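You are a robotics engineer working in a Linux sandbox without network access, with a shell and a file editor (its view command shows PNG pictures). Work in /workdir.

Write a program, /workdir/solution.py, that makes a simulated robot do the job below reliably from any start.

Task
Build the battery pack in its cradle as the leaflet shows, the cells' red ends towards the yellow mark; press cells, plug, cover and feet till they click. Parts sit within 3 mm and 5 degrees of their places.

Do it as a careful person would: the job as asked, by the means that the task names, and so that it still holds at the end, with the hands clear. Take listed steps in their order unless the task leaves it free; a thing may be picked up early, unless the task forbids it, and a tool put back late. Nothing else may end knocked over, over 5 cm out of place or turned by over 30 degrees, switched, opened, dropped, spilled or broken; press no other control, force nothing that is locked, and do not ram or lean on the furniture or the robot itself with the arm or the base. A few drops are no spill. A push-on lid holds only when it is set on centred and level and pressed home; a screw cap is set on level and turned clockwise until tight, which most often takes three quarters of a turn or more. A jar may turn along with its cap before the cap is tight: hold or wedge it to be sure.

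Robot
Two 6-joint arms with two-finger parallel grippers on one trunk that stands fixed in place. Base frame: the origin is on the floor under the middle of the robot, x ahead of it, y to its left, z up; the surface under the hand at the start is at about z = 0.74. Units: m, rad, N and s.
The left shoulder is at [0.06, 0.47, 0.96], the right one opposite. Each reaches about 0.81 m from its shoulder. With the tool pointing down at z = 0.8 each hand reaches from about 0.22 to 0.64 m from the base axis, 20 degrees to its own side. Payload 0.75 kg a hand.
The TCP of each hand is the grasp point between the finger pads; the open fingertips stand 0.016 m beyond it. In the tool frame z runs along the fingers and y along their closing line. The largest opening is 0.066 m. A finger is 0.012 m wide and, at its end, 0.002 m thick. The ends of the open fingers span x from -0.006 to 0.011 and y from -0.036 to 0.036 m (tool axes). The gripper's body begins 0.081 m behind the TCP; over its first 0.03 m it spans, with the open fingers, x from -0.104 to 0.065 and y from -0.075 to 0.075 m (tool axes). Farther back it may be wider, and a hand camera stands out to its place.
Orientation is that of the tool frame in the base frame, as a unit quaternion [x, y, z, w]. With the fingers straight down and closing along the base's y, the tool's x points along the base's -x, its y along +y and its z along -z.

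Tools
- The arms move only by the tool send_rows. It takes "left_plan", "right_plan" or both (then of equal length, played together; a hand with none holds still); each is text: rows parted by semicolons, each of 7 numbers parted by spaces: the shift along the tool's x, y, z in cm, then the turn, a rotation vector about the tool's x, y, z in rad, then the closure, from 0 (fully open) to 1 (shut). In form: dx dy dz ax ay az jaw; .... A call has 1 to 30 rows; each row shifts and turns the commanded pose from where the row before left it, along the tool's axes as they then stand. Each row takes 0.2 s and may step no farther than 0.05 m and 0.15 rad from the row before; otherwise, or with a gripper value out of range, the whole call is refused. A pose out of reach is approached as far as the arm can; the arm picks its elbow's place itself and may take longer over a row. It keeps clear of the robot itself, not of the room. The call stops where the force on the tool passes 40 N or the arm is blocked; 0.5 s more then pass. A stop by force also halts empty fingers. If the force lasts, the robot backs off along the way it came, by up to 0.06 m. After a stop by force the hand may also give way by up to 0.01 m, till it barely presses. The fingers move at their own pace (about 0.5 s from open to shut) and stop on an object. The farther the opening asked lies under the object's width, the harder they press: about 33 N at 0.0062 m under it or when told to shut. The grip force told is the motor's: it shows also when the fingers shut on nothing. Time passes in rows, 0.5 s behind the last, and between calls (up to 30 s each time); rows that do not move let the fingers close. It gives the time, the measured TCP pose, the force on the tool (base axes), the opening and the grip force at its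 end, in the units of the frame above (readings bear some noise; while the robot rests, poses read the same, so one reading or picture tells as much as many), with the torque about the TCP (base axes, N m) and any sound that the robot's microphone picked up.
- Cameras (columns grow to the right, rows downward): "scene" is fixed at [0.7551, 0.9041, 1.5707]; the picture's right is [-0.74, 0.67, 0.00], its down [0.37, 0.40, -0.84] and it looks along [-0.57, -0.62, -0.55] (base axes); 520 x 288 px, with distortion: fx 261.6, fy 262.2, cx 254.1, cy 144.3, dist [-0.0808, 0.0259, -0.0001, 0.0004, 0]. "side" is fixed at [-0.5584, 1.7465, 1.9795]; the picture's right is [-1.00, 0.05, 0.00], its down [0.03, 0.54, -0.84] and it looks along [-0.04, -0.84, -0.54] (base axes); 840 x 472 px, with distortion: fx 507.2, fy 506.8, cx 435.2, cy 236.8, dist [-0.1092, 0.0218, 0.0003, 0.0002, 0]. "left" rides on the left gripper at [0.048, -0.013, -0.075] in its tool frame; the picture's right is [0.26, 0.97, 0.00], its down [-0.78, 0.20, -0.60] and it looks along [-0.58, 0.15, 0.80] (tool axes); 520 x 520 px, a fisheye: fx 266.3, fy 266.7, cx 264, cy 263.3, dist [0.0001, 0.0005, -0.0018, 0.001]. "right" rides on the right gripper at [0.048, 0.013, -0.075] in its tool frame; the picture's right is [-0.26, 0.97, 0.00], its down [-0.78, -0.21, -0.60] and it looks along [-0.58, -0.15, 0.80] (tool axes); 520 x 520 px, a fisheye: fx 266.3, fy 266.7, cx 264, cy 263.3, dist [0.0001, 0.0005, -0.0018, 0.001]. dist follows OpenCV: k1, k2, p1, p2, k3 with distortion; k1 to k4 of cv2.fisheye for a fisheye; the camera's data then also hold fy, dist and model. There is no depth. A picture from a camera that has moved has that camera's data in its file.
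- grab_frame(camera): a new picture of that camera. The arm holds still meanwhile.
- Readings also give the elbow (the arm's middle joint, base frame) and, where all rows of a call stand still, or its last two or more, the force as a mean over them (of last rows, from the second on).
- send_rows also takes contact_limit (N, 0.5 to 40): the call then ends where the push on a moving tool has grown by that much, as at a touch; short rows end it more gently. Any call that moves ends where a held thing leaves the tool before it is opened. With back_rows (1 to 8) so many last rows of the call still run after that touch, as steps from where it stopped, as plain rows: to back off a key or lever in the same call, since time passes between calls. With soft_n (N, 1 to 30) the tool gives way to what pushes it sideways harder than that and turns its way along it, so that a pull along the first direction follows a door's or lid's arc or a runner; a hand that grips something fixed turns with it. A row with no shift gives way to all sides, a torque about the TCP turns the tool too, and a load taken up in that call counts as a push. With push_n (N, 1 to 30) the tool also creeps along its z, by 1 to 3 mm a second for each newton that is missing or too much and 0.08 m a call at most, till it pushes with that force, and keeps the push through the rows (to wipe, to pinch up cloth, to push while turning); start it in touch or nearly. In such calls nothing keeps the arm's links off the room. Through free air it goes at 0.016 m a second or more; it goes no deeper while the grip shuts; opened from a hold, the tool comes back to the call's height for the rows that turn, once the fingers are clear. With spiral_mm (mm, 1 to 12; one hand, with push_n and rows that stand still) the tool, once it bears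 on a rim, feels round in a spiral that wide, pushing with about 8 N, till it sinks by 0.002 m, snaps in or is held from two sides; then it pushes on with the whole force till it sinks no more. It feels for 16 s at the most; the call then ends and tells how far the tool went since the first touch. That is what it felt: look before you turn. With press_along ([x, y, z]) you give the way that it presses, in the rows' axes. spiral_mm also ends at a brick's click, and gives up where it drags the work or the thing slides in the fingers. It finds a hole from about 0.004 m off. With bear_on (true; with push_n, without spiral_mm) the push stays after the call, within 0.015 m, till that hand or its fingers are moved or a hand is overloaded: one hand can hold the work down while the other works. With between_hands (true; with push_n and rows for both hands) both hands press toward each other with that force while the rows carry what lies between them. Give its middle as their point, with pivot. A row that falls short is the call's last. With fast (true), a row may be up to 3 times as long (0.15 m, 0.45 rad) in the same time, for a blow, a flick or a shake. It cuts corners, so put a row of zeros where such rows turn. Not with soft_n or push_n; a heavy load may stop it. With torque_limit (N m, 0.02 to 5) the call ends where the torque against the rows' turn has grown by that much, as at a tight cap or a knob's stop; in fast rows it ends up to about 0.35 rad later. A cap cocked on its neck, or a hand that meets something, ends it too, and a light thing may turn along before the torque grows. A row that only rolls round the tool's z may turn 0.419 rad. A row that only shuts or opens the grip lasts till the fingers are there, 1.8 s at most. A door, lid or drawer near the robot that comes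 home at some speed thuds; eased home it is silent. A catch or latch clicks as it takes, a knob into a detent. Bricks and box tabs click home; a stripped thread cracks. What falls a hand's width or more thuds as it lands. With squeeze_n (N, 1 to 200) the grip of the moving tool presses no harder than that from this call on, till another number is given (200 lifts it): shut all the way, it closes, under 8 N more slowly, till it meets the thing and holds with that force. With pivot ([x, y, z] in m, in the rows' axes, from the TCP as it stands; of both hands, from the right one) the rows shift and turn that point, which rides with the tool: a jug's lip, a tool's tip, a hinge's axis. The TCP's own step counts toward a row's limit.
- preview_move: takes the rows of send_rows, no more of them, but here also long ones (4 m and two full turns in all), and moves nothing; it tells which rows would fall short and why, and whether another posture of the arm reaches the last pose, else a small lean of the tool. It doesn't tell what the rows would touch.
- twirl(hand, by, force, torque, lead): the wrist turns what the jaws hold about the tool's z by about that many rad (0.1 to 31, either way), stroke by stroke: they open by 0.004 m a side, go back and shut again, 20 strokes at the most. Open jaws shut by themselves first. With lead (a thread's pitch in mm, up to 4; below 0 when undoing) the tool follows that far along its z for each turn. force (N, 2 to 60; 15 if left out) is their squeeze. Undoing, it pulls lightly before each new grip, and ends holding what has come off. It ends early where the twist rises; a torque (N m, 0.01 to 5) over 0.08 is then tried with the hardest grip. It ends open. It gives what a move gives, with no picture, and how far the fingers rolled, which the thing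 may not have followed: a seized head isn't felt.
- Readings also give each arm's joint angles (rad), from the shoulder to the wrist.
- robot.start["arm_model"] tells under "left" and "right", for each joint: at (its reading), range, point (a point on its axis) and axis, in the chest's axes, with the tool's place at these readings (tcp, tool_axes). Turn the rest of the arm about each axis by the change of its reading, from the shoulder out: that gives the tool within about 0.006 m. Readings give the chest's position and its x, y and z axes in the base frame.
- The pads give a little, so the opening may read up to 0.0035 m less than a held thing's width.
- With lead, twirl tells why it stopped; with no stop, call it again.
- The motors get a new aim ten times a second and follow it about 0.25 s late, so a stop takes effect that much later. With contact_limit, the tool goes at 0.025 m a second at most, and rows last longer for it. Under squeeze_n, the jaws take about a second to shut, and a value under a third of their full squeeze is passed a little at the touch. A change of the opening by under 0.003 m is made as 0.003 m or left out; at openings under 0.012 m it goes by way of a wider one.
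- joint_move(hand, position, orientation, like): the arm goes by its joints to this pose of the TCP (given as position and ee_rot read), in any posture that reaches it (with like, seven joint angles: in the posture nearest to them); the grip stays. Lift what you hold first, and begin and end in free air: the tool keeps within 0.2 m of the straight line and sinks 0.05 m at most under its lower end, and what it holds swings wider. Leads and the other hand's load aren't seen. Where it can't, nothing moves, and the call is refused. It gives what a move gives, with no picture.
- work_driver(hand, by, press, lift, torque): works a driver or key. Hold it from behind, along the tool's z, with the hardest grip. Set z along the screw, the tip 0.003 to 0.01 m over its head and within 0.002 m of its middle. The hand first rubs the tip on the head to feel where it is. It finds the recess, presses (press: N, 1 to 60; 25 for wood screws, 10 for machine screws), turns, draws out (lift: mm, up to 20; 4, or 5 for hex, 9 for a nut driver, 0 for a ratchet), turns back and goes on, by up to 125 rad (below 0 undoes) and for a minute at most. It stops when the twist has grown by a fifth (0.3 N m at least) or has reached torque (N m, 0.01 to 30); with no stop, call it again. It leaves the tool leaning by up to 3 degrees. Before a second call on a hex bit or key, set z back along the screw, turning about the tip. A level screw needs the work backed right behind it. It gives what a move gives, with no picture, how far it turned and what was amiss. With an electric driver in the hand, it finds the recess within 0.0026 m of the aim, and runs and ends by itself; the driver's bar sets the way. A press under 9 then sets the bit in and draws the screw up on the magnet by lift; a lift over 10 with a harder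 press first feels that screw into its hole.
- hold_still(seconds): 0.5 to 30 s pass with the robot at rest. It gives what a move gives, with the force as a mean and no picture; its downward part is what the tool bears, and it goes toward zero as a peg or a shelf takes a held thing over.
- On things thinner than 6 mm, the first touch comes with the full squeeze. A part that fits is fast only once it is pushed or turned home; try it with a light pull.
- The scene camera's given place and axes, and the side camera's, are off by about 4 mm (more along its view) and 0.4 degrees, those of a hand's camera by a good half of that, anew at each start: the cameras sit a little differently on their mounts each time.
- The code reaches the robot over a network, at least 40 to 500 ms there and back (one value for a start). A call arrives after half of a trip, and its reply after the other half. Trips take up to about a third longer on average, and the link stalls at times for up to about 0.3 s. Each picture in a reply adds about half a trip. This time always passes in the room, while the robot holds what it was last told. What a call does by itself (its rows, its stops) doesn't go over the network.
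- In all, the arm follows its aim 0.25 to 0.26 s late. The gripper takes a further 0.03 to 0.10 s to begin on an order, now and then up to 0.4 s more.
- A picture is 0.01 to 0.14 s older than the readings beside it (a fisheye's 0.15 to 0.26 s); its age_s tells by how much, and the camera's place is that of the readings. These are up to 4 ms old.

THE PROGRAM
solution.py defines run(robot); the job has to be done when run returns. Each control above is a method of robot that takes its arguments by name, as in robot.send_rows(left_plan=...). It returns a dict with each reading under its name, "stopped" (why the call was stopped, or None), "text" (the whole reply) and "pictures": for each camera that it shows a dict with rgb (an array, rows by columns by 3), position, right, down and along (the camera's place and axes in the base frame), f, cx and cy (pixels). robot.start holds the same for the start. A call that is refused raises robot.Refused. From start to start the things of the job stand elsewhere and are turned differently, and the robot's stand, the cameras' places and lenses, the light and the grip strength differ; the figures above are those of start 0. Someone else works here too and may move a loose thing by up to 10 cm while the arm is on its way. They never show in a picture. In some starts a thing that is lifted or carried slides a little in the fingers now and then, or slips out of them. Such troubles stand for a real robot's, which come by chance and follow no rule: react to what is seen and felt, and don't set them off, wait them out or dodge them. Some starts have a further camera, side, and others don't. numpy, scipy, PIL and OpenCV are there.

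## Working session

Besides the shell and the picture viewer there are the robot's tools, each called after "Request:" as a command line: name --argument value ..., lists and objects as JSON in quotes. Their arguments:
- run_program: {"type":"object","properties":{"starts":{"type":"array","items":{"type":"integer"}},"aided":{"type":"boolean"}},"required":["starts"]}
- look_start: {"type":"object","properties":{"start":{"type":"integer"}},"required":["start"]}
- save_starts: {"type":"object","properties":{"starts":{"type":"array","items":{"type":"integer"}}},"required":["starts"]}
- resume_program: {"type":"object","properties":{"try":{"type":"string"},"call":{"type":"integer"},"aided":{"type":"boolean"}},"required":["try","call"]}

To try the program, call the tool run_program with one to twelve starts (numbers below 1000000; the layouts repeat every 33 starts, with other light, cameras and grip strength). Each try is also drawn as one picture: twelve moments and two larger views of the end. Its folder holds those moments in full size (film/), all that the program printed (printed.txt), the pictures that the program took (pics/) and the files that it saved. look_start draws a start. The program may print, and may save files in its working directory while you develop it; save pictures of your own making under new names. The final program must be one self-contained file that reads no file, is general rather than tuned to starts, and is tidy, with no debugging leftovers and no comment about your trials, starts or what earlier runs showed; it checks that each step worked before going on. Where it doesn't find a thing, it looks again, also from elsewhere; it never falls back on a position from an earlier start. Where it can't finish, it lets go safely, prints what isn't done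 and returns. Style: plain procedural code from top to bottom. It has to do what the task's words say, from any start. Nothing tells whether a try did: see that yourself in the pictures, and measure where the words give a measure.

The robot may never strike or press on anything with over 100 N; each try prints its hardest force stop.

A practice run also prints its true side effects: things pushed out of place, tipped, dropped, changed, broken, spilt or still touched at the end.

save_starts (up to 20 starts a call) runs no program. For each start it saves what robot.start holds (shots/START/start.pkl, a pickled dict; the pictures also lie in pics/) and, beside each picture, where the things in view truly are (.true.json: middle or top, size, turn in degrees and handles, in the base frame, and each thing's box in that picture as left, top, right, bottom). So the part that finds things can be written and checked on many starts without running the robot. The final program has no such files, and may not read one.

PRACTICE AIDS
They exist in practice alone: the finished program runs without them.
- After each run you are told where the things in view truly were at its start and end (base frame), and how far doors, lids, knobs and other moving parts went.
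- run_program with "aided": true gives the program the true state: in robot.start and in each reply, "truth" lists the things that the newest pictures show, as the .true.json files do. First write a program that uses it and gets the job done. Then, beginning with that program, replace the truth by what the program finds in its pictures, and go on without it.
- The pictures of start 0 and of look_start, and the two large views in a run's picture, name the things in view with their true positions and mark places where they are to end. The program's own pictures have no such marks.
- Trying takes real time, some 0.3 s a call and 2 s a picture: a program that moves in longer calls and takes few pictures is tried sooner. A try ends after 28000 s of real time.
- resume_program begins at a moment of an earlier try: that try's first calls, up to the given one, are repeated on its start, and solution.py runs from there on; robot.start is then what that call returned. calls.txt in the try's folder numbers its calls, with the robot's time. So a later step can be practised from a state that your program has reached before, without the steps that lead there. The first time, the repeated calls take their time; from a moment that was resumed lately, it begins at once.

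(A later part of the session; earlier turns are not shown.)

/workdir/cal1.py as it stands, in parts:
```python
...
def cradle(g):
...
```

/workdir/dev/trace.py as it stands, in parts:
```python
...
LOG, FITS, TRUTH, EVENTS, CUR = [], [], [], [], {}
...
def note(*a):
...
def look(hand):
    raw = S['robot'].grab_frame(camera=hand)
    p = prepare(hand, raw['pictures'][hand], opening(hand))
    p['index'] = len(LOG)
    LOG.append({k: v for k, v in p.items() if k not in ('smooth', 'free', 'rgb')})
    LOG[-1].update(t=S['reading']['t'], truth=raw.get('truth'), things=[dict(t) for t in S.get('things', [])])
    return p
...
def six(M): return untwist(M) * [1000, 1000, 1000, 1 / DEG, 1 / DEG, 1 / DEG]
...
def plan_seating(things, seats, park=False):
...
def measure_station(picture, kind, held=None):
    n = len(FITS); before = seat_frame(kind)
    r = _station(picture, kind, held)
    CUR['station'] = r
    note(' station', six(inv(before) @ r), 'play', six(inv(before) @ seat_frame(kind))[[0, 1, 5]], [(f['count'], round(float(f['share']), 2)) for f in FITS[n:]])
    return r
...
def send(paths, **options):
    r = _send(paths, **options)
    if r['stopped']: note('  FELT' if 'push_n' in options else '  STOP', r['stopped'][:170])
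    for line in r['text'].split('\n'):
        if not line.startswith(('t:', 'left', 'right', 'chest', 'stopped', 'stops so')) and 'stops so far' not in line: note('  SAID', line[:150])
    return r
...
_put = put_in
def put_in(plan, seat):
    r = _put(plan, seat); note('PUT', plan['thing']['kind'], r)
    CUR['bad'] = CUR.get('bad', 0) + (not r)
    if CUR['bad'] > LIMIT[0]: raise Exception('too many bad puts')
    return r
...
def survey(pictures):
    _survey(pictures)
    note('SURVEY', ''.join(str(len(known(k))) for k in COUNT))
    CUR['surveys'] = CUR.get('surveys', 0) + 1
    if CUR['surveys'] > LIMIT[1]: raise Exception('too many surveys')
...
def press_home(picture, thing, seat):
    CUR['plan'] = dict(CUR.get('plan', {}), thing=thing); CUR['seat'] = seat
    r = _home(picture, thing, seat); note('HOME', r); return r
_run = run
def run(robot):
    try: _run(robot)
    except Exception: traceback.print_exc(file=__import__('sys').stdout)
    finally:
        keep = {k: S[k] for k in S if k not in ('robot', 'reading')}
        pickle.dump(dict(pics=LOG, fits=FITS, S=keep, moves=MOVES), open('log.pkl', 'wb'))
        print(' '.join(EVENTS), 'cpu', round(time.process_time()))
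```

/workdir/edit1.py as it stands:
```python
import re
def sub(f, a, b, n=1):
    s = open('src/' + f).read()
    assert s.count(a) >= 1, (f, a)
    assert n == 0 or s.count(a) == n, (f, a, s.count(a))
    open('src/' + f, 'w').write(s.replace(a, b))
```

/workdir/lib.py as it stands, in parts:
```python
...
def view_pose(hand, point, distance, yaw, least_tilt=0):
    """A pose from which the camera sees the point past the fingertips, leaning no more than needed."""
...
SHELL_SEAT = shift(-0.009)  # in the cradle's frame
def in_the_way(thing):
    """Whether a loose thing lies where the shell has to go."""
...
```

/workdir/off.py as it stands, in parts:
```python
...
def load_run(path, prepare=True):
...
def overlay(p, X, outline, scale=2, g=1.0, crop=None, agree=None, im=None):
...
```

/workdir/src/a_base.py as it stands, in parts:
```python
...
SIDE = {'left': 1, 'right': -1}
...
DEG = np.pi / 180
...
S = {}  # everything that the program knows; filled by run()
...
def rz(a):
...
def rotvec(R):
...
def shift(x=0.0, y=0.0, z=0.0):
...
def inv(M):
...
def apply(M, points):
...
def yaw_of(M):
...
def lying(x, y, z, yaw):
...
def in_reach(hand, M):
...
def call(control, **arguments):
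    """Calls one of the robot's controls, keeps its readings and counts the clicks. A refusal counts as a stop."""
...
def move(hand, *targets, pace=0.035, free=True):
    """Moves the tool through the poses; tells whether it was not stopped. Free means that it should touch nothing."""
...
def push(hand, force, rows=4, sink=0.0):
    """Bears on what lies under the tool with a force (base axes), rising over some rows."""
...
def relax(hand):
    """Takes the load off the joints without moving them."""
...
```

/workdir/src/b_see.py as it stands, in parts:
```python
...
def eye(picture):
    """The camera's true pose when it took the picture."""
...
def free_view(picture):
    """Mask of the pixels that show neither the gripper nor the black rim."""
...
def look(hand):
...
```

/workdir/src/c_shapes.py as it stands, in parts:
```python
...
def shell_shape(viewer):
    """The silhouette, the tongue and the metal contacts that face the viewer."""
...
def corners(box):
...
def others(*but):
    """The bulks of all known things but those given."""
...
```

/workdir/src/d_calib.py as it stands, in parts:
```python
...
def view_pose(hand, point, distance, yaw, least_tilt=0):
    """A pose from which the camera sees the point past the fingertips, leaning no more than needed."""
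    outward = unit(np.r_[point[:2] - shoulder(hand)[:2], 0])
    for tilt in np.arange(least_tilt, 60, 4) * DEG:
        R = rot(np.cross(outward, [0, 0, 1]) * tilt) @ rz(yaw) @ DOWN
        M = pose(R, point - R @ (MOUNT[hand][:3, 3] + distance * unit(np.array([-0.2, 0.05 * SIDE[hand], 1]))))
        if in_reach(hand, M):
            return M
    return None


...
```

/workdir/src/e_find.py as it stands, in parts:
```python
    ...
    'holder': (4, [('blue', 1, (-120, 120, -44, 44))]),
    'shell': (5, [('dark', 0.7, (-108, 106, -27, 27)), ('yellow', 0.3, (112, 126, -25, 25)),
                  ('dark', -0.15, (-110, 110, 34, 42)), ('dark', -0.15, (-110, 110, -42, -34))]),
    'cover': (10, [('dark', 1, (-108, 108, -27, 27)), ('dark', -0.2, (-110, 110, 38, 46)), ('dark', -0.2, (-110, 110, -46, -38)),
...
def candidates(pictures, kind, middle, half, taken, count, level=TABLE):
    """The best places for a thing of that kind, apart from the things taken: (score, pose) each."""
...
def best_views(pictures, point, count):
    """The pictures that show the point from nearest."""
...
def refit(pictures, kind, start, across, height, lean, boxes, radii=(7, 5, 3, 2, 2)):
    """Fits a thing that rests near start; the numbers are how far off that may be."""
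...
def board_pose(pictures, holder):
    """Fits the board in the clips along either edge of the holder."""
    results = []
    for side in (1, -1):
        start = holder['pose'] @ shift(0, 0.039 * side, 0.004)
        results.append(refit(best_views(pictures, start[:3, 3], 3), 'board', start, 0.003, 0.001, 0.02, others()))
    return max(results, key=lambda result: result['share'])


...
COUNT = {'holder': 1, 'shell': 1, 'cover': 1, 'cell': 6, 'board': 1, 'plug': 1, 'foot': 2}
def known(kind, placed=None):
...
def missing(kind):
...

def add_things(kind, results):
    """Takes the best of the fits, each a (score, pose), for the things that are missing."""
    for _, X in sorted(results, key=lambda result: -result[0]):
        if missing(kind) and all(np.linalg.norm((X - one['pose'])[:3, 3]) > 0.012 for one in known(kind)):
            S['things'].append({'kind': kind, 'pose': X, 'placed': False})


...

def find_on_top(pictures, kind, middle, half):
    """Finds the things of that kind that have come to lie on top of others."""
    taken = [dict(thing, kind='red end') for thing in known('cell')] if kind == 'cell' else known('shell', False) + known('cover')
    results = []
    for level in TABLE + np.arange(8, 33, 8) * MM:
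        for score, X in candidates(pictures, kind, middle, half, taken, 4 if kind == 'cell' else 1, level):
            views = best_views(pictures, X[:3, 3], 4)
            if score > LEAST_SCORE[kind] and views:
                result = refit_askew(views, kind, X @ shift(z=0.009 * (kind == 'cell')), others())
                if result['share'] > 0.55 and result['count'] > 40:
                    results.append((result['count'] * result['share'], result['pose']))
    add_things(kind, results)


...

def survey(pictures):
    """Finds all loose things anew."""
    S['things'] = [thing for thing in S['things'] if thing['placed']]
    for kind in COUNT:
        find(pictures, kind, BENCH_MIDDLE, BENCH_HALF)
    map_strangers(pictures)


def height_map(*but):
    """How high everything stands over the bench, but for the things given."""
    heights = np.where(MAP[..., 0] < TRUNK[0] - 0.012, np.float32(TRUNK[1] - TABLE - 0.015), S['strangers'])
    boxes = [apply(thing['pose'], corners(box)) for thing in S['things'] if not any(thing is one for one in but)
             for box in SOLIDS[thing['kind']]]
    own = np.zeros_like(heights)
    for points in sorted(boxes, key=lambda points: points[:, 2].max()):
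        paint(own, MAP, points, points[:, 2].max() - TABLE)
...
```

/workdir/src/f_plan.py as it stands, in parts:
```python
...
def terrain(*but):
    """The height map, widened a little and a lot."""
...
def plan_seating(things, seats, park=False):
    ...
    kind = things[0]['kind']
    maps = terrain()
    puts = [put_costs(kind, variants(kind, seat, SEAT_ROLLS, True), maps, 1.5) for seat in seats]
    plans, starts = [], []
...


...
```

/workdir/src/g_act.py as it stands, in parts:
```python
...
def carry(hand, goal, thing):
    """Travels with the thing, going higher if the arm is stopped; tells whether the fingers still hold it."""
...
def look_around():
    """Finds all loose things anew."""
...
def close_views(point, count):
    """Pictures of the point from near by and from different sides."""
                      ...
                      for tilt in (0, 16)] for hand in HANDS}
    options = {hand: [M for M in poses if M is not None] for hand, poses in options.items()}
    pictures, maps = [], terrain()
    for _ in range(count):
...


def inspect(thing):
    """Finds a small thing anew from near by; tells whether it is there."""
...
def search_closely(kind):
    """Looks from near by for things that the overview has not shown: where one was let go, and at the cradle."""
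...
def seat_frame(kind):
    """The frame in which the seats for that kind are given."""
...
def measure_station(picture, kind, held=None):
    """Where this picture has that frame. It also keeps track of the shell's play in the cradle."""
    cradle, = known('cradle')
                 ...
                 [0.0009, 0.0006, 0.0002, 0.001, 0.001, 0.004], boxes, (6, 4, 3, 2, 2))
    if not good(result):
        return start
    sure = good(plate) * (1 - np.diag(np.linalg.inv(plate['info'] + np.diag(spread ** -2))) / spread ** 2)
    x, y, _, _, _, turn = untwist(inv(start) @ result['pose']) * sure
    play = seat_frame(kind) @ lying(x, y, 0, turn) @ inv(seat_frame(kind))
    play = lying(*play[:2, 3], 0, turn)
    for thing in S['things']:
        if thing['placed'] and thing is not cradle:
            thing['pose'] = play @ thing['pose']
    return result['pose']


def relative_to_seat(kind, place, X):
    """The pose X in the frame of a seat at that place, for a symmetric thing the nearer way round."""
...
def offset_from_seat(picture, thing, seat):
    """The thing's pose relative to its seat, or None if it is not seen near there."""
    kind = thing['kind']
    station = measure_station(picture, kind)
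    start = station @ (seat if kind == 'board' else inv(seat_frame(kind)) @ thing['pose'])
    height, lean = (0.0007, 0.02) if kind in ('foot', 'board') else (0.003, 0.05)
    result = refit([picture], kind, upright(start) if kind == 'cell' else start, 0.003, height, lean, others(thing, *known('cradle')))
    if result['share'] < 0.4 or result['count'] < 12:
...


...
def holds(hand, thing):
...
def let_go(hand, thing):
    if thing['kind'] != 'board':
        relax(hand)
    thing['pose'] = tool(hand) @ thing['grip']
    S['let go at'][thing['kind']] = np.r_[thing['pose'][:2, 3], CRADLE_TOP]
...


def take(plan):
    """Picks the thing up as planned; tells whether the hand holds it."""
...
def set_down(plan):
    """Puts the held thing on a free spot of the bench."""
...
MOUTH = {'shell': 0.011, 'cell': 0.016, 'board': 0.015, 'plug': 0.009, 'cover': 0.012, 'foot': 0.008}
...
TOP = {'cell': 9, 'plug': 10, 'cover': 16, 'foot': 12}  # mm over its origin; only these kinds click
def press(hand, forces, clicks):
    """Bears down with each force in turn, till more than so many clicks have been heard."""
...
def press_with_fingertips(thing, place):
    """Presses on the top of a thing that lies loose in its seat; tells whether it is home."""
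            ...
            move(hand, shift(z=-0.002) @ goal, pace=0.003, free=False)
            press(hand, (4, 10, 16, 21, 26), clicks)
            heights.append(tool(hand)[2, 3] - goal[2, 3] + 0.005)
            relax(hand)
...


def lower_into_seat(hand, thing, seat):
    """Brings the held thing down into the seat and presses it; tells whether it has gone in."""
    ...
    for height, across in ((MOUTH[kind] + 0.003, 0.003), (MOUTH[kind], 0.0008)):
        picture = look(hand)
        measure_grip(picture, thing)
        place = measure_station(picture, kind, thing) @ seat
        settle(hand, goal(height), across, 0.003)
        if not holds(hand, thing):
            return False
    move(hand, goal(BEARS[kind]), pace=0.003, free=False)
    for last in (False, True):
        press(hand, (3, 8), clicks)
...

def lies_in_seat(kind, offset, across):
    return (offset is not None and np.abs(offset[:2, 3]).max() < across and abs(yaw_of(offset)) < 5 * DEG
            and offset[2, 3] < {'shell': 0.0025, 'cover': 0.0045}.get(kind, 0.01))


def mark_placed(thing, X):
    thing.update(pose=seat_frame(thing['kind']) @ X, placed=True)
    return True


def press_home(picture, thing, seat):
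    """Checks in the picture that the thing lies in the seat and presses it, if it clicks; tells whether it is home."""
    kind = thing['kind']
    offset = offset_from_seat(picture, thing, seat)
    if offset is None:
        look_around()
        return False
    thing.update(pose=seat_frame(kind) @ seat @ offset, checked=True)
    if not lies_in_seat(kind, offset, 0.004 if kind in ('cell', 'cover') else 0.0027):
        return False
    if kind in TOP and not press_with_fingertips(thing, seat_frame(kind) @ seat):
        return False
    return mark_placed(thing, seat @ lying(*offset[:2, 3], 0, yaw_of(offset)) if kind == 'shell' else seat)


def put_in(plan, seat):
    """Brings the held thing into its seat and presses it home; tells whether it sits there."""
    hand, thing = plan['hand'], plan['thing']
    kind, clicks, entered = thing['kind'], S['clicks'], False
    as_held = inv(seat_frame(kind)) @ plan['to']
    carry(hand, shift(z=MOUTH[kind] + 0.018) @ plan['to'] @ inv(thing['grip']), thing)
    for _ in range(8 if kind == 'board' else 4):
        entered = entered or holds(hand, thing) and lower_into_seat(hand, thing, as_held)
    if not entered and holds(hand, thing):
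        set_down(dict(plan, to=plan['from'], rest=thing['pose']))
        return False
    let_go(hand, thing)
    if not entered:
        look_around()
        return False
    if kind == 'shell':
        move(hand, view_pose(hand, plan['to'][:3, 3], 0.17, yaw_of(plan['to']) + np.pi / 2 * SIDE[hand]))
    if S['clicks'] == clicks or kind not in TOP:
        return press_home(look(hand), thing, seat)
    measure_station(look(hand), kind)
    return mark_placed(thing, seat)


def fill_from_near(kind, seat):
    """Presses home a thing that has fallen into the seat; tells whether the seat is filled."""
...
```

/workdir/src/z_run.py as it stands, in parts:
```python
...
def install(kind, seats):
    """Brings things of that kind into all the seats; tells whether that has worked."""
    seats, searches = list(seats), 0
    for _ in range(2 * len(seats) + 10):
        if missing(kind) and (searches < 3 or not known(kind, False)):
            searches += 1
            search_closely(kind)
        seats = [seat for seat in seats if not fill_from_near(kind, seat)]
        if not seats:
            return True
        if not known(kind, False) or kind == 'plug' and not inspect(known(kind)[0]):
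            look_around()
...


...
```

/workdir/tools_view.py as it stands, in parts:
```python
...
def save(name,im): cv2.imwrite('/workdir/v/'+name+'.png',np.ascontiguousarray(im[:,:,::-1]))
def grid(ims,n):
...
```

```bash
cd /workdir; cat > t1.py <<'EOF'
from edit1 import sub
# view_pose always gives a pose
sub('d_calib.py', '''        if in_reach(hand, M):
            return M
    return None
''', '''        if in_reach(hand, M):
            break
    return M
''')
sub('g_act.py', "    options = {hand: [M for M in poses if M is not None] for hand, poses in options.items()}\n",
    "    options = {hand: [M for M in poses if in_reach(hand, M)] for hand, poses in options.items()}\n")
# the pack may leave the cradle
sub('e_find.py', "    'shell': (5, [('dark', 0.7, (-108, 106, -27, 27)), ('yellow', 0.3, (112, 126, -25, 25)),\n",
    "    'shell': (5, [*((name, 0.7, (-108, 106, -27, 27)) for name in ('dark', 'green', 'red')), ('yellow', 0.3, (112, 126, -25, 25)),\n")
sub('e_find.py', '''    results = []
    for score, X in candidates(pictures, kind, middle, half, taken, missing(kind) + 2''', '''    taken = [thing for thing in taken if kind != 'shell' or 'seat' not in thing]
    results = []
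    for score, X in candidates(pictures, kind, middle, half, taken, missing(kind) + 2''')
sub('e_find.py', '''def add_things(kind, results):''', '''def follow_shell():
    """Puts the things that sit in the shell where the shell is."""
    for shell in known('shell'):
        for thing in S['things']:
            if 'seat' in thing:
                thing['pose'] = shell['pose'] @ thing['seat']


def add_things(kind, results):''')
sub('e_find.py', '''        find_on_top(pictures, kind, middle, half)

''', '''        find_on_top(pictures, kind, middle, half)
    follow_shell()

''')
sub('e_find.py', '''def survey(pictures):
    """Finds all loose things anew."""
''', '''def survey(pictures):
    """Finds all loose things anew, the shell too if it has come out of the cradle."""
    for shell in known('shell', True) if not known('cover', True) else ():
        result = refit(best_views(pictures, shell['pose'][:3, 3], 3), 'shell', shell['pose'], 0.001, 0.0005, 0.005, others(), (5, 3, 2, 2))
        shell['placed'] = result['share'] > 0.45
''')
sub('g_act.py', '''    """Where this picture has that frame. It also keeps track of the shell's play in the cradle."""''',
    '''    """Where this picture has that frame, or None if the shell is gone. It keeps track of the shell's play in the cradle."""''')
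sub('g_act.py', '''    if not good(result):
        return start
''', '''    if not good(result):
        return None if result['share'] < 0.2 and result['in view'] > 30 and not known('cover', True) else start
''')
sub('g_act.py', '''    play = seat_frame(kind) @ lying(x, y, 0, turn) @ inv(seat_frame(kind))
    play = lying(*play[:2, 3], 0, turn)
    for thing in S['things']:
        if thing['placed'] and thing is not cradle:
            thing['pose'] = play @ thing['pose']
''', '''    known('shell')[0]['pose'] = seat_frame(kind) @ lying(x, y, 0, turn)
    follow_shell()
''')
sub('g_act.py', '''    station = measure_station(picture, kind)
    start =''', '''    station = measure_station(picture, kind)
    if station is None:
        return None
    start =''')
sub('g_act.py', '''        place = measure_station(picture, kind, thing) @ seat
''', '''        station = measure_station(picture, kind, thing)
        if station is None:
            return False
        place = station @ seat
''')
sub('g_act.py', '''def mark_placed(thing, X):
    thing.update(pose=seat_frame(thing['kind']) @ X, placed=True)
    return True
''', '''def mark_placed(thing, X):
    thing.update(pose=seat_frame(thing['kind']) @ X, placed=True)
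    if thing['kind'] != 'shell':
        thing['seat'] = X
    follow_shell()
''')
sub('g_act.py', '''    if kind in TOP and not press_with_fingertips(thing, seat_frame(kind) @ seat):
        return False
    return mark_placed(thing, seat @ lying(*offset[:2, 3], 0, yaw_of(offset)) if kind == 'shell' else seat)
''', '''    if kind in TOP and not press_with_fingertips(thing, seat_frame(kind) @ seat):
        return False
    mark_placed(thing, seat @ lying(*offset[:2, 3], 0, yaw_of(offset)) if kind == 'shell' else seat)
    return True
''')
sub('g_act.py', '''    if not entered and holds(hand, thing):
        set_down(dict(plan, to=plan['from'], rest=thing['pose']))
        return False
    let_go(hand, thing)
    if not entered:
''', '''    if not entered and holds(hand, thing):
        set_down(dict(plan, to=plan['from'], rest=thing['pose']))
    else:
        let_go(hand, thing)
    if not entered:
''')
sub('g_act.py', '''    if S['clicks'] == clicks or kind not in TOP:
        return press_home(look(hand), thing, seat)
    measure_station(look(hand), kind)
    return mark_placed(thing, seat)
''', '''    picture = look(hand)
    if S['clicks'] <= clicks or kind not in TOP:
        return press_home(picture, thing, seat)
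    mark_placed(thing, seat)
    if measure_station(picture, kind) is None:
        look_around()
    return True
''')
sub('g_act.py', '''    return (offset is not None and np.abs(offset[:2, 3]).max() < across and abs(yaw_of(offset)) < 5 * DEG
            and offset[2, 3] < {'shell': 0.0025, 'cover': 0.0045}.get(kind, 0.01))
''', '''    return (np.abs(offset[:2, 3]).max() < across and abs(yaw_of(offset)) < 5 * DEG
            and offset[2, 3] < {'shell': 0.0025, 'cover': 0.0045, 'cell': 0.0065}.get(kind, 0.01)
            and (kind != 'cell' or abs(offset[2, 0]) < 3.5 * DEG))
''')
sub('g_act.py', "            press(hand, (4, 10, 16, 21, 26), clicks)\n", "            press(hand, (4, 10, 16) if kind == 'cell' else (4, 10, 16, 21), clicks)\n")
sub('g_act.py', '''    if thing['kind'] != 'board':
        relax(hand)
''', '''    if thing['kind'] in ('foot', 'plug') and holds(hand, thing):  # the arm would spring back and pull it out
        push(hand, np.array([0, 0, -1.0]), 1)
    elif thing['kind'] != 'board':
        relax(hand)
''')
sub('z_run.py', '''    for _ in range(2 * len(seats) + 10):
''', '''    for _ in range(2 * len(seats) + 10):
        if kind != 'shell' and not known('shell', True) and not install('shell', [SHELL_SEAT]):
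            return False
''')
sub('z_run.py', '''        seats = [seat for seat in seats if not fill_from_near(kind, seat)]
        if not seats:
            return True
        if not known''', '''        seats = [seat for seat in seats if not fill_from_near(kind, seat)]
        if not seats:
            return True
        if not known''')
EOF
python3 t1.py; sed -n '/^def install/,/^def run/p' src/z_run.py
```

```text
def install(kind, seats):
    """Brings things of that kind into all the seats; tells whether that has worked."""
    seats, searches = list(seats), 0
    for _ in range(2 * len(seats) + 10):
        if kind != 'shell' and not known('shell', True) and not install('shell', [SHELL_SEAT]):
            return False
        if missing(kind) and (searches < 3 or not known(kind, False)):
            searches += 1
            search_closely(kind)
        seats = [seat for seat in seats if not fill_from_near(kind, seat)]
        if not seats:
            return True
        if not known(kind, False) or kind == 'plug' and not inspect(known(kind)[0]):
            look_around()
            continue
        loose = known(kind, False)
        plan = plan_seating([thing for thing in loose if in_the_way(thing)] or loose, [seat_frame(kind) @ seat for seat in seats])
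        if not np.isfinite(plan['cost']):
            look_around()
        elif take(plan):
            if plan['spot']:
                set_down(plan)
            elif put_in(plan, seats[plan['seat']]):
                seats.pop(plan['seat'])
        if not seats:
            return True
    return False


def run(robot):
```

```bash
cd /workdir; cat > t1.py <<'EOF'
from edit1 import sub
s = open('src/g_act.py').read()
i = s.index('def lies_in_seat')
s = s[:i] + '''def lies_in_seat(kind, offset, across):
    """Whether a thing at that offset from its seat needs no more than a press."""
    return (np.abs(offset[:2, 3]).max() < across and abs(yaw_of(offset)) < 5 * DEG
            and offset[2, 3] < {'shell': 0.0025, 'cover': 0.0045, 'cell': 0.0065}.get(kind, 0.01)
            and (kind != 'cell' or abs(offset[2, 0]) < 3.5 * DEG))


def mark_placed(thing, seat):
    thing.update(seat=seat, placed=True)
    follow_shell()


def press_home(picture, thing, seat):
    """Presses the thing home if the picture shows it lying in the seat; tells whether it is seen at all."""
    kind = thing['kind']
    offset = offset_from_seat(picture, thing, seat)
    thing['checked'] = True
    if offset is None:
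        return False
    thing['pose'] = seat_frame(kind) @ seat @ offset
    if lies_in_seat(kind, offset, 0.004 if kind in ('cell', 'cover') else 0.0027):
        if kind == 'shell':
            thing['pose'] = seat_frame(kind) @ seat @ lying(*offset[:2, 3], 0, yaw_of(offset))
        if kind not in TOP or press_with_fingertips(thing, seat_frame(kind) @ seat):
            mark_placed(thing, seat)
    return True


def put_in(plan, seat):
    """Brings the held thing into its seat, presses it home and checks the result."""
    hand, thing = plan['hand'], plan['thing']
    kind, clicks, entered = thing['kind'], S['clicks'], False
    as_held = inv(seat_frame(kind)) @ plan['to']
    carry(hand, shift(z=MOUTH[kind] + 0.018) @ plan['to'] @ inv(thing['grip']), thing)
    for _ in range(8 if kind == 'board' else 4):
        entered = entered or holds(hand, thing) and lower_into_seat(hand, thing, as_held)
    if not entered and holds(hand, thing):
        set_down(dict(plan, to=plan['from'], rest=thing['pose']))
    else:
        let_go(hand, thing)
    if not entered:
        return look_around()
    if kind == 'shell':
        move(hand, view_pose(hand, plan['to'][:3, 3], 0.17, yaw_of(plan['to']) + np.pi / 2 * SIDE[hand]))
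    picture = look(hand)
    if kind in TOP and S['clicks'] > clicks:
        mark_placed(thing, seat)
        seen = measure_station(picture, kind) is not None
    else:
        seen = press_home(picture, thing, seat)
    if not seen:
        look_around()


def fill_from_near(kind, seat):
    """Presses home a thing that has fallen into the seat; tells whether the seat is filled."""
    for thing in known(kind, False):
        if not thing.get('checked') and lies_in_seat(kind, relative_to_seat(kind, seat_frame(kind) @ seat, thing['pose']), 0.006):
            for picture in close_views(thing['pose'][:3, 3], 1):
                press_home(picture, thing, seat)
            return thing['placed']
    return False
'''
open('src/g_act.py', 'w').write(s)
sub('e_find.py', "            if 'seat' in thing:\n", "            if 'seat' in thing and thing is not shell:\n")
s = open('src/z_run.py').read()
i, j = s.index('def install'), s.index('def run')
s = s[:i] + '''def bring(kind, seats):
    """Makes one move that brings a thing of that kind towards one of the seats; tells whether it found one."""
    if not known(kind, False) or kind == 'plug' and not inspect(known(kind)[0]):
        return False
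    loose = known(kind, False)
    plan = plan_seating([thing for thing in loose if in_the_way(thing)] or loose, [seat_frame(kind) @ seat for seat in seats])
    if np.isfinite(plan['cost']) and take(plan):
        if plan['spot']:
            set_down(plan)
        else:
            put_in(plan, seats[plan['seat']])
    return np.isfinite(plan['cost'])


def install(kind, seats):
    """Fills all the seats with things of that kind; tells whether that has worked."""
    searches = 0
    for _ in range(2 * len(seats) + 11):
        if kind != 'shell' and not install('shell', [SHELL_SEAT]):
            return False
        free = [seat for seat in seats if not any(thing['seat'] is seat for thing in known(kind, True))]
        if not free:
            return True
        if missing(kind) and (searches < 3 or not known(kind, False)):
            searches += 1
            search_closely(kind)
        if not any(fill_from_near(kind, seat) for seat in free) and not bring(kind, free):
            look_around()
    return False


''' + s[j:]
open('src/z_run.py', 'w').write(s)

s = open('dev/trace.py').read()
s = s.replace('''    raw = S['robot'].grab_frame(camera=hand)
''', '''    raw = call(S['robot'].grab_frame, camera=hand)
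    if 'heard' in raw.get('text', ''): note('  SAID (look)', [l for l in raw['text'].split('\\n') if 'heard' in l])
''')
s = s.replace('''    CUR['station'] = r
    note(' station', six(inv(before) @ r),''', '''    CUR['station'] = before if r is None else r
    if r is None: EVENTS.append('GONE')
    note(' station', None if r is None else six(inv(before) @ r),''')
s = s.replace("    r = _put(plan, seat); note('PUT'", "    _put(plan, seat); r = plan['thing']['placed']; note('PUT'")
s = s.replace("note('HOME', r)", "note('HOME', r, thing['placed'])")
s = s.replace("    for line in r['text'].split('\\n'):", "    if 'heard: pop' in r.get('text', ''): EVENTS.append('POP')\n    for line in r.get('text', '').split('\\n'):")
s = s.replace("print(' '.join(EVENTS), 'cpu'", "print(' '.join(EVENTS), 'clicks', S['clicks'], 'cpu'")
s = s.replace("    note('SURVEY', ''.join(str(len(known(k))) for k in COUNT))", "    note('SURVEY', ''.join(str(len(known(k))) for k in COUNT) + ('' if known('shell', True) or not any('seat' in t for t in S['things']) else 'out'))")
open('dev/trace.py', 'w').write(s)
EOF
python3 t1.py; ./build.sh dev/trace.py; cat build.sh; cat > t2.py <<'EOF'
from off import *
import sys,time
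# survey-check of the shell: share at its believed pose, for all surveys with a placed shell
for run in sys.argv[1:]:
    d = load_run(run, False)
    import re
    ends=[int(re.search(r'\|(\d+)\]',l).group(1)) for l in open(run+'/notes.txt') if 'SURVEY' in l][1:]
    for e in ends[:6]:
        P=d['pics'][e-7:e+1]
        S['things']=[dict(t) for t in P[-1]['things']]
        if not known('shell',True) or known('cover',True): continue
        for p in P:
            p['smooth'] = cv2.GaussianBlur(p['rgb'].astype(np.float32), (0, 0), 0.7); p['free'] = free_view(p)
        shell=known('shell')[0]
        r=refit(best_views(P, shell['pose'][:3, 3], 3), 'shell', shell['pose'], 0.001, 0.0005, 0.005, others(), (5, 3, 2, 2))
        tr=[t for p in P for t in p['truth'] or [] if 'shell' in t['name']]
        print(run[5:],e,len(known('cell',True)),r['count'],round(r['share'],2),tr[0].get('centre',tr[0].get('middle')) if tr else None, shell['pose'][:3,3].round(3))
EOF
./py t2.py runs/029_start* runs/024_start*
```

```text
#!/bin/bash
# usage: build.sh [dev-file ...]  -> solution.py
cd /workdir
cat src/[a-z]_*.py "$@" > solution.py
cat src/[a-z]_*.py > lib.py
python3 -m py_compile solution.py
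029_start56 49 0 566 0.82 [0.492, 0.0, 0.753] [0.49 0.01 0.74]
029_start56 59 0 600 0.79 [0.492, 0.0, 0.753] [0.49 0.01 0.74]
029_start56 82 2 508 0.79 [0.493, 0.0, 0.753] [0.49 0.01 0.74]
029_start56 96 2 129 0.22 [0.503, 0.0, 0.757] [0.49 0.01 0.74]
029_start56 107 2 114 0.18 [0.514, 0.0, 0.76] [0.49 0.01 0.74]
029_start62 55 1 521 0.85 [0.492, 0.05, 0.753] [0.49 0.06 0.74]
029_start62 67 2 530 0.9 [0.492, 0.05, 0.753] [0.49 0.06 0.74]
029_start62 78 2 537 0.89 [0.492, 0.05, 0.753] [0.49 0.06 0.74]
029_start62 141 6 418 0.92 [0.492, 0.05, 0.753] [0.49 0.06 0.74]
029_start65 51 0 568 0.83 [0.492, -0.05, 0.753] [ 0.5  -0.05  0.75]
029_start65 68 1 559 0.85 [0.491, -0.05, 0.753] [ 0.5  -0.05  0.75]
029_start65 85 2 492 0.88 [0.491, -0.051, 0.753] [ 0.5  -0.05  0.75]
029_start65 100 3 516 0.88 [0.492, -0.05, 0.753] [ 0.5  -0.05  0.75]
029_start65 125 5 464 0.92 [0.492, -0.051, 0.753] [ 0.5  -0.05  0.75]
029_start70 66 2 502 0.92 [0.492, 0.05, 0.753] [0.49 0.06 0.75]
029_start70 77 2 502 0.89 [0.493, 0.05, 0.753] [0.49 0.06 0.75]
029_start70 88 2 511 0.88 [0.492, 0.05, 0.753] [0.49 0.06 0.75]
029_start70 111 4 513 0.93 [0.492, 0.05, 0.753] [0.49 0.06 0.75]
029_start71 66 2 528 0.89 [0.492, -0.1, 0.753] [ 0.49 -0.09  0.74]
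029_start71 78 3 469 0.89 [0.492, -0.1, 0.753] [ 0.49 -0.09  0.74]
029_start71 89 3 483 0.88 [0.492, -0.099, 0.753] [ 0.49 -0.09  0.74]
029_start71 146 6 124 0.86 [0.492, -0.101, 0.753] [ 0.49 -0.09  0.74]
029_start72 67 3 500 0.93 [0.492, 0.001, 0.753] [0.49 0.   0.74]
029_start72 78 4 36 0.06 [0.466, 0.23, 0.747] [0.49 0.   0.74]
029_start72 89 4 29 0.05 [0.473, 0.238, 0.747] [0.49 0.   0.74]
029_start72 100 4 53 0.1 [0.461, 0.084, 0.759] [0.49 0.   0.74]
029_start72 111 4 44 0.09 [0.462, 0.084, 0.759] [0.49 0.   0.74]
029_start75 50 1 453 0.86 [0.442, 0.1, 0.753] [0.44 0.11 0.74]
029_start75 73 3 402 0.87 [0.443, 0.099, 0.753] [0.44 0.11 0.74]
029_start75 84 3 360 0.87 [0.441, 0.1, 0.753] [0.44 0.11 0.74]
029_start77 83 4 477 0.88 [0.543, -0.049, 0.753] [ 0.54 -0.04  0.74]
029_start77 102 5 496 0.94 [0.542, -0.05, 0.753] [ 0.54 -0.04  0.74]
029_start77 113 5 451 0.94 [0.542, -0.05, 0.753] [ 0.54 -0.04  0.74]
029_start77 124 5 450 0.96 [0.542, -0.05, 0.753] [ 0.54 -0.04  0.74]
029_start77 162 6 178 0.74 [0.542, -0.05, 0.753] [ 0.54 -0.04  0.74]
029_start78 47 1 538 0.84 [0.441, 0.0, 0.753] [0.45 0.01 0.74]
029_start78 64 2 421 0.82 [0.441, 0.001, 0.753] [0.45 0.01 0.74]
029_start78 75 2 442 0.83 [0.442, 0.001, 0.753] [0.45 0.01 0.74]
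029_start78 86 2 434 0.83 [0.442, 0.001, 0.753] [0.45 0.01 0.74]
029_start78 149 6 199 0.88 [0.442, 0.0, 0.753] [0.45 0.01 0.74]
029_start79 96 3 481 0.88 [0.542, -0.05, 0.753] [ 0.54 -0.04  0.74]
029_start79 107 3 483 0.88 [0.542, -0.05, 0.753] [ 0.54 -0.04  0.74]
029_start79 118 3 455 0.86 [0.542, -0.049, 0.753] [ 0.54 -0.04  0.74]
029_start79 138 5 413 0.93 [0.541, -0.05, 0.753] [ 0.54 -0.04  0.74]
024_start24 83 6 443 0.96 [0.542, -0.001, 0.753] [0.54 0.01 0.74]
024_start26 39 2 574 0.88 [0.492, 0.101, 0.753] [0.49 0.11 0.74]
024_start29 49 1 602 0.89 [0.492, 0.05, 0.753] [0.49 0.06 0.75]
024_start29 83 5 516 0.95 [0.493, 0.05, 0.753] [0.49 0.06 0.75]
024_start29 103 6 495 0.93 [0.493, 0.05, 0.753] [0.49 0.06 0.75]
024_start29 111 6 504 0.95 [0.493, 0.05, 0.753] [0.49 0.06 0.75]
024_start29 119 6 505 0.95 [0.493, 0.05, 0.753] [0.49 0.06 0.75]
024_start31 74 6 412 0.92 [0.442, -0.099, 0.753] [ 0.44 -0.09  0.74]
024_start36 42 0 620 0.87 [0.542, -0.1, 0.753] [ 0.54 -0.1   0.75]
024_start36 65 2 581 0.91 [0.543, -0.099, 0.753] [ 0.54 -0.1   0.75]
024_start36 81 3 326 0.55 [0.541, -0.101, 0.753] [ 0.54 -0.09  0.75]
024_start36 102 5 509 0.97 [0.542, -0.1, 0.753] [ 0.54 -0.1   0.75]
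```

```bash
cd /workdir; sed -i "s/shell\['placed'\] = result\['share'\] > 0.45/shell['placed'] = result['share'] > 0.38/" src/e_find.py; ./build.sh dev/trace.py; cat > t2.py <<'EOF'
from off import *
import sys,time
ims=[]
for run,e in (('56',96),('56',107),('72',78),('72',100)):
    d = load_run('runs/029_start'+run, False)
    P=d['pics'][e-7:e+1]
    S['things']=[dict(t) for t in P[-1]['things']]
    shell=known('shell')[0]
    for t in known('cell',True): t['seat']=inv(shell['pose'])@t['pose']
    shell['seat']=SHELL_SEAT
    for p in P:
        p['smooth'] = cv2.GaussianBlur(p['rgb'].astype(np.float32), (0, 0), 0.7); p['free'] = free_view(p)
    t0=time.time(); survey(P)
    print(run,e,round(time.time()-t0),[(t['kind'],t['placed'],(t['pose'][:3,3]*1000).round().tolist()) for t in S['things'] if t['kind'] in('shell','cell')])
    print('  truth',sorted({(t['name'][:8],*t.get('centre',t.get('middle'))) for p in P for t in p['truth'] or [] if 'shell' in t['name'] or 'cell' in t['name']}))
    if known('shell'):
        X=known('shell')[0]['pose']; print('  rot',rotvec(rz(-yaw_of(X))@X[:3,:3])/DEG)
        p=best_views(P,X[:3,3],1)[0]
        ims.append(overlay(p,X,shell_shape(apply(inv(X),eye(p)[:3,3])),crop=300))
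        t0=time.time(); pl=plan_seating(known('shell'),[seat_frame('shell')@SHELL_SEAT]); print('  plan',pl['cost'],pl['spot'],pl.get('hand'),time.time()-t0)
save(grid(ims,2),'v/a.png') if 0 else cv2.imwrite('v/a.png',np.hstack(ims)[...,::-1][::1,::1])
EOF
./py t2.py
```

```text
56 96 17 [('cell', True, [519.0, 78.0, 765.0]), ('cell', True, [518.0, 8.0, 764.0]), ('shell', False, [506.0, 9.0, 750.0]), ('cell', False, [555.0, 138.0, 749.0]), ('cell', False, [562.0, 37.0, 749.0]), ('cell', False, [291.0, 9.0, 749.0]), ('cell', False, [517.0, -61.0, 766.0])]
  truth [('battery ', 0.291, 0.008, 0.749), ('battery ', 0.503, 0.0, 0.757), ('battery ', 0.515, -0.062, 0.767), ('battery ', 0.517, 0.008, 0.764), ('battery ', 0.519, 0.078, 0.764), ('battery ', 0.554, 0.138, 0.749), ('battery ', 0.561, 0.037, 0.749), ('cell hol', 0.353, 0.0, 0.745)]
  rot [ 9.22  0.3  -0.02]
  plan 22.30909343604504 False left 0.16968512535095215
56 107 16 [('cell', True, [544.0, 76.0, 768.0]), ('cell', True, [531.0, 7.0, 766.0]), ('shell', False, [518.0, 10.0, 752.0]), ('cell', False, [571.0, 35.0, 749.0]), ('cell', False, [291.0, 10.0, 749.0]), ('cell', False, [518.0, -61.0, 767.0]), ('cell', False, [554.0, 140.0, 750.0])]
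  truth [('battery ', 0.291, 0.008, 0.749), ('battery ', 0.514, 0.0, 0.76), ('battery ', 0.516, -0.063, 0.767), ('battery ', 0.53, 0.006, 0.767), ('battery ', 0.543, 0.075, 0.77), ('battery ', 0.553, 0.138, 0.749), ('battery ', 0.569, 0.034, 0.749), ('cell hol', 0.353, 0.0, 0.745)]
  rot [ 5.93  1.84 -0.1 ]
  plan 22.367353617488085 False left 0.0931849479675293
72 78 18 [('cell', True, [465.0, 240.0, 753.0]), ('cell', True, [529.0, 213.0, 753.0]), ('cell', True, [401.0, 268.0, 753.0]), ('cell', True, [389.0, 242.0, 753.0]), ('shell', False, [459.0, 227.0, 740.0]), ('cell', False, [418.0, 310.0, 750.0]), ('cell', False, [582.0, -47.0, 749.0])]
  truth [('battery ', 0.325, 0.204, 0.96), ('battery ', 0.329, -0.013, 0.962), ('battery ', 0.398, 0.273, 0.753), ('battery ', 0.416, 0.315, 0.749), ('battery ', 0.463, 0.246, 0.752), ('battery ', 0.466, 0.23, 0.747), ('battery ', 0.491, 0.04, 0.942), ('battery ', 0.528, 0.219, 0.753), ('battery ', 0.531, 0.196, 0.958), ('battery ', 0.532, 0.196, 0.958), ('battery ', 0.585, -0.04, 0.749), ('cell hol', 0.328, -0.026, 0.745)]
  rot [-0.23 -0.08 -0.  ]
  plan 2.8381006074417967 False left 0.15997791290283203
72 100 17 [('cell', True, [475.0, 87.0, 765.0]), ('cell', True, [478.0, 17.0, 762.0]), ('cell', True, [472.0, 157.0, 768.0]), ('cell', True, [443.0, 155.0, 768.0]), ('shell', False, [460.0, 87.0, 752.0]), ('cell', False, [418.0, 310.0, 750.0]), ('cell', False, [582.0, -47.0, 750.0])]
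  truth [('battery ', 0.416, 0.315, 0.749), ('battery ', 0.461, 0.084, 0.759), ('battery ', 0.471, 0.163, 0.767), ('battery ', 0.475, 0.093, 0.764), ('battery ', 0.48, 0.023, 0.761), ('battery ', 0.556, 0.156, 0.749), ('battery ', 0.585, -0.04, 0.749), ('cell hol', 0.328, -0.026, 0.745)]
  rot [-0.69  2.52  0.02]
  plan 2.822811284567581 False right 0.10096526145935059
```

```bash
cd /workdir; cat > t1.py <<'EOF'
from edit1 import sub
sub('e_find.py', '''    boxes = [apply(thing['pose'], corners(box)) for thing in S['things'] if not any(thing is one for one in but)
''', '''    but += tuple(thing for thing in S['things'] if 'seat' in thing and any(one and one['kind'] == 'shell' for one in but))
    boxes = [apply(thing['pose'], corners(box)) for thing in S['things'] if not any(thing is one for one in but)
''')
sub('e_find.py', '"""How high everything stands over the bench, but for the things given."""', '"""How high everything stands over the bench, but for the things given and what they hold."""')
sub('f_plan.py', '''    maps = terrain()
    puts =''', '''    maps = terrain(*filter(in_the_way, things))
    puts =''')
EOF
python3 t1.py; ./build.sh dev/trace.py; sed -i "s/pl.get('hand'),time.time()-t0)/pl.get('hand'),time.time()-t0, inv(X)@pl['from']@pl['grasp']@[*TIP.mean(0),1])/" t2.py; ./py t2.py | grep -E "plan|rot"
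```

```text
  rot [ 9.22  0.3  -0.02]
  plan 0.934093436045039 False left 0.10946965217590332 [-0.03 -0.    0.    1.  ]
  rot [ 5.93  1.84 -0.1 ]
  plan 0.9923536174880871 False left 0.10161066055297852 [-0.03  0.    0.    1.  ]
  rot [-0.23 -0.08 -0.  ]
  plan 2.8381006074417967 False left 0.13673138618469238 [-0.07 -0.    0.    1.  ]
  rot [-0.69  2.52  0.02]
  plan 0.5950461210234587 False left 0.14099526405334473 [-0.01 -0.    0.    1.  ]
```

```bash
cd /workdir; ./build.sh dev/trace.py; python3 -m pyflakes solution.py 2>/dev/null | head
```

```text
(no output)
```

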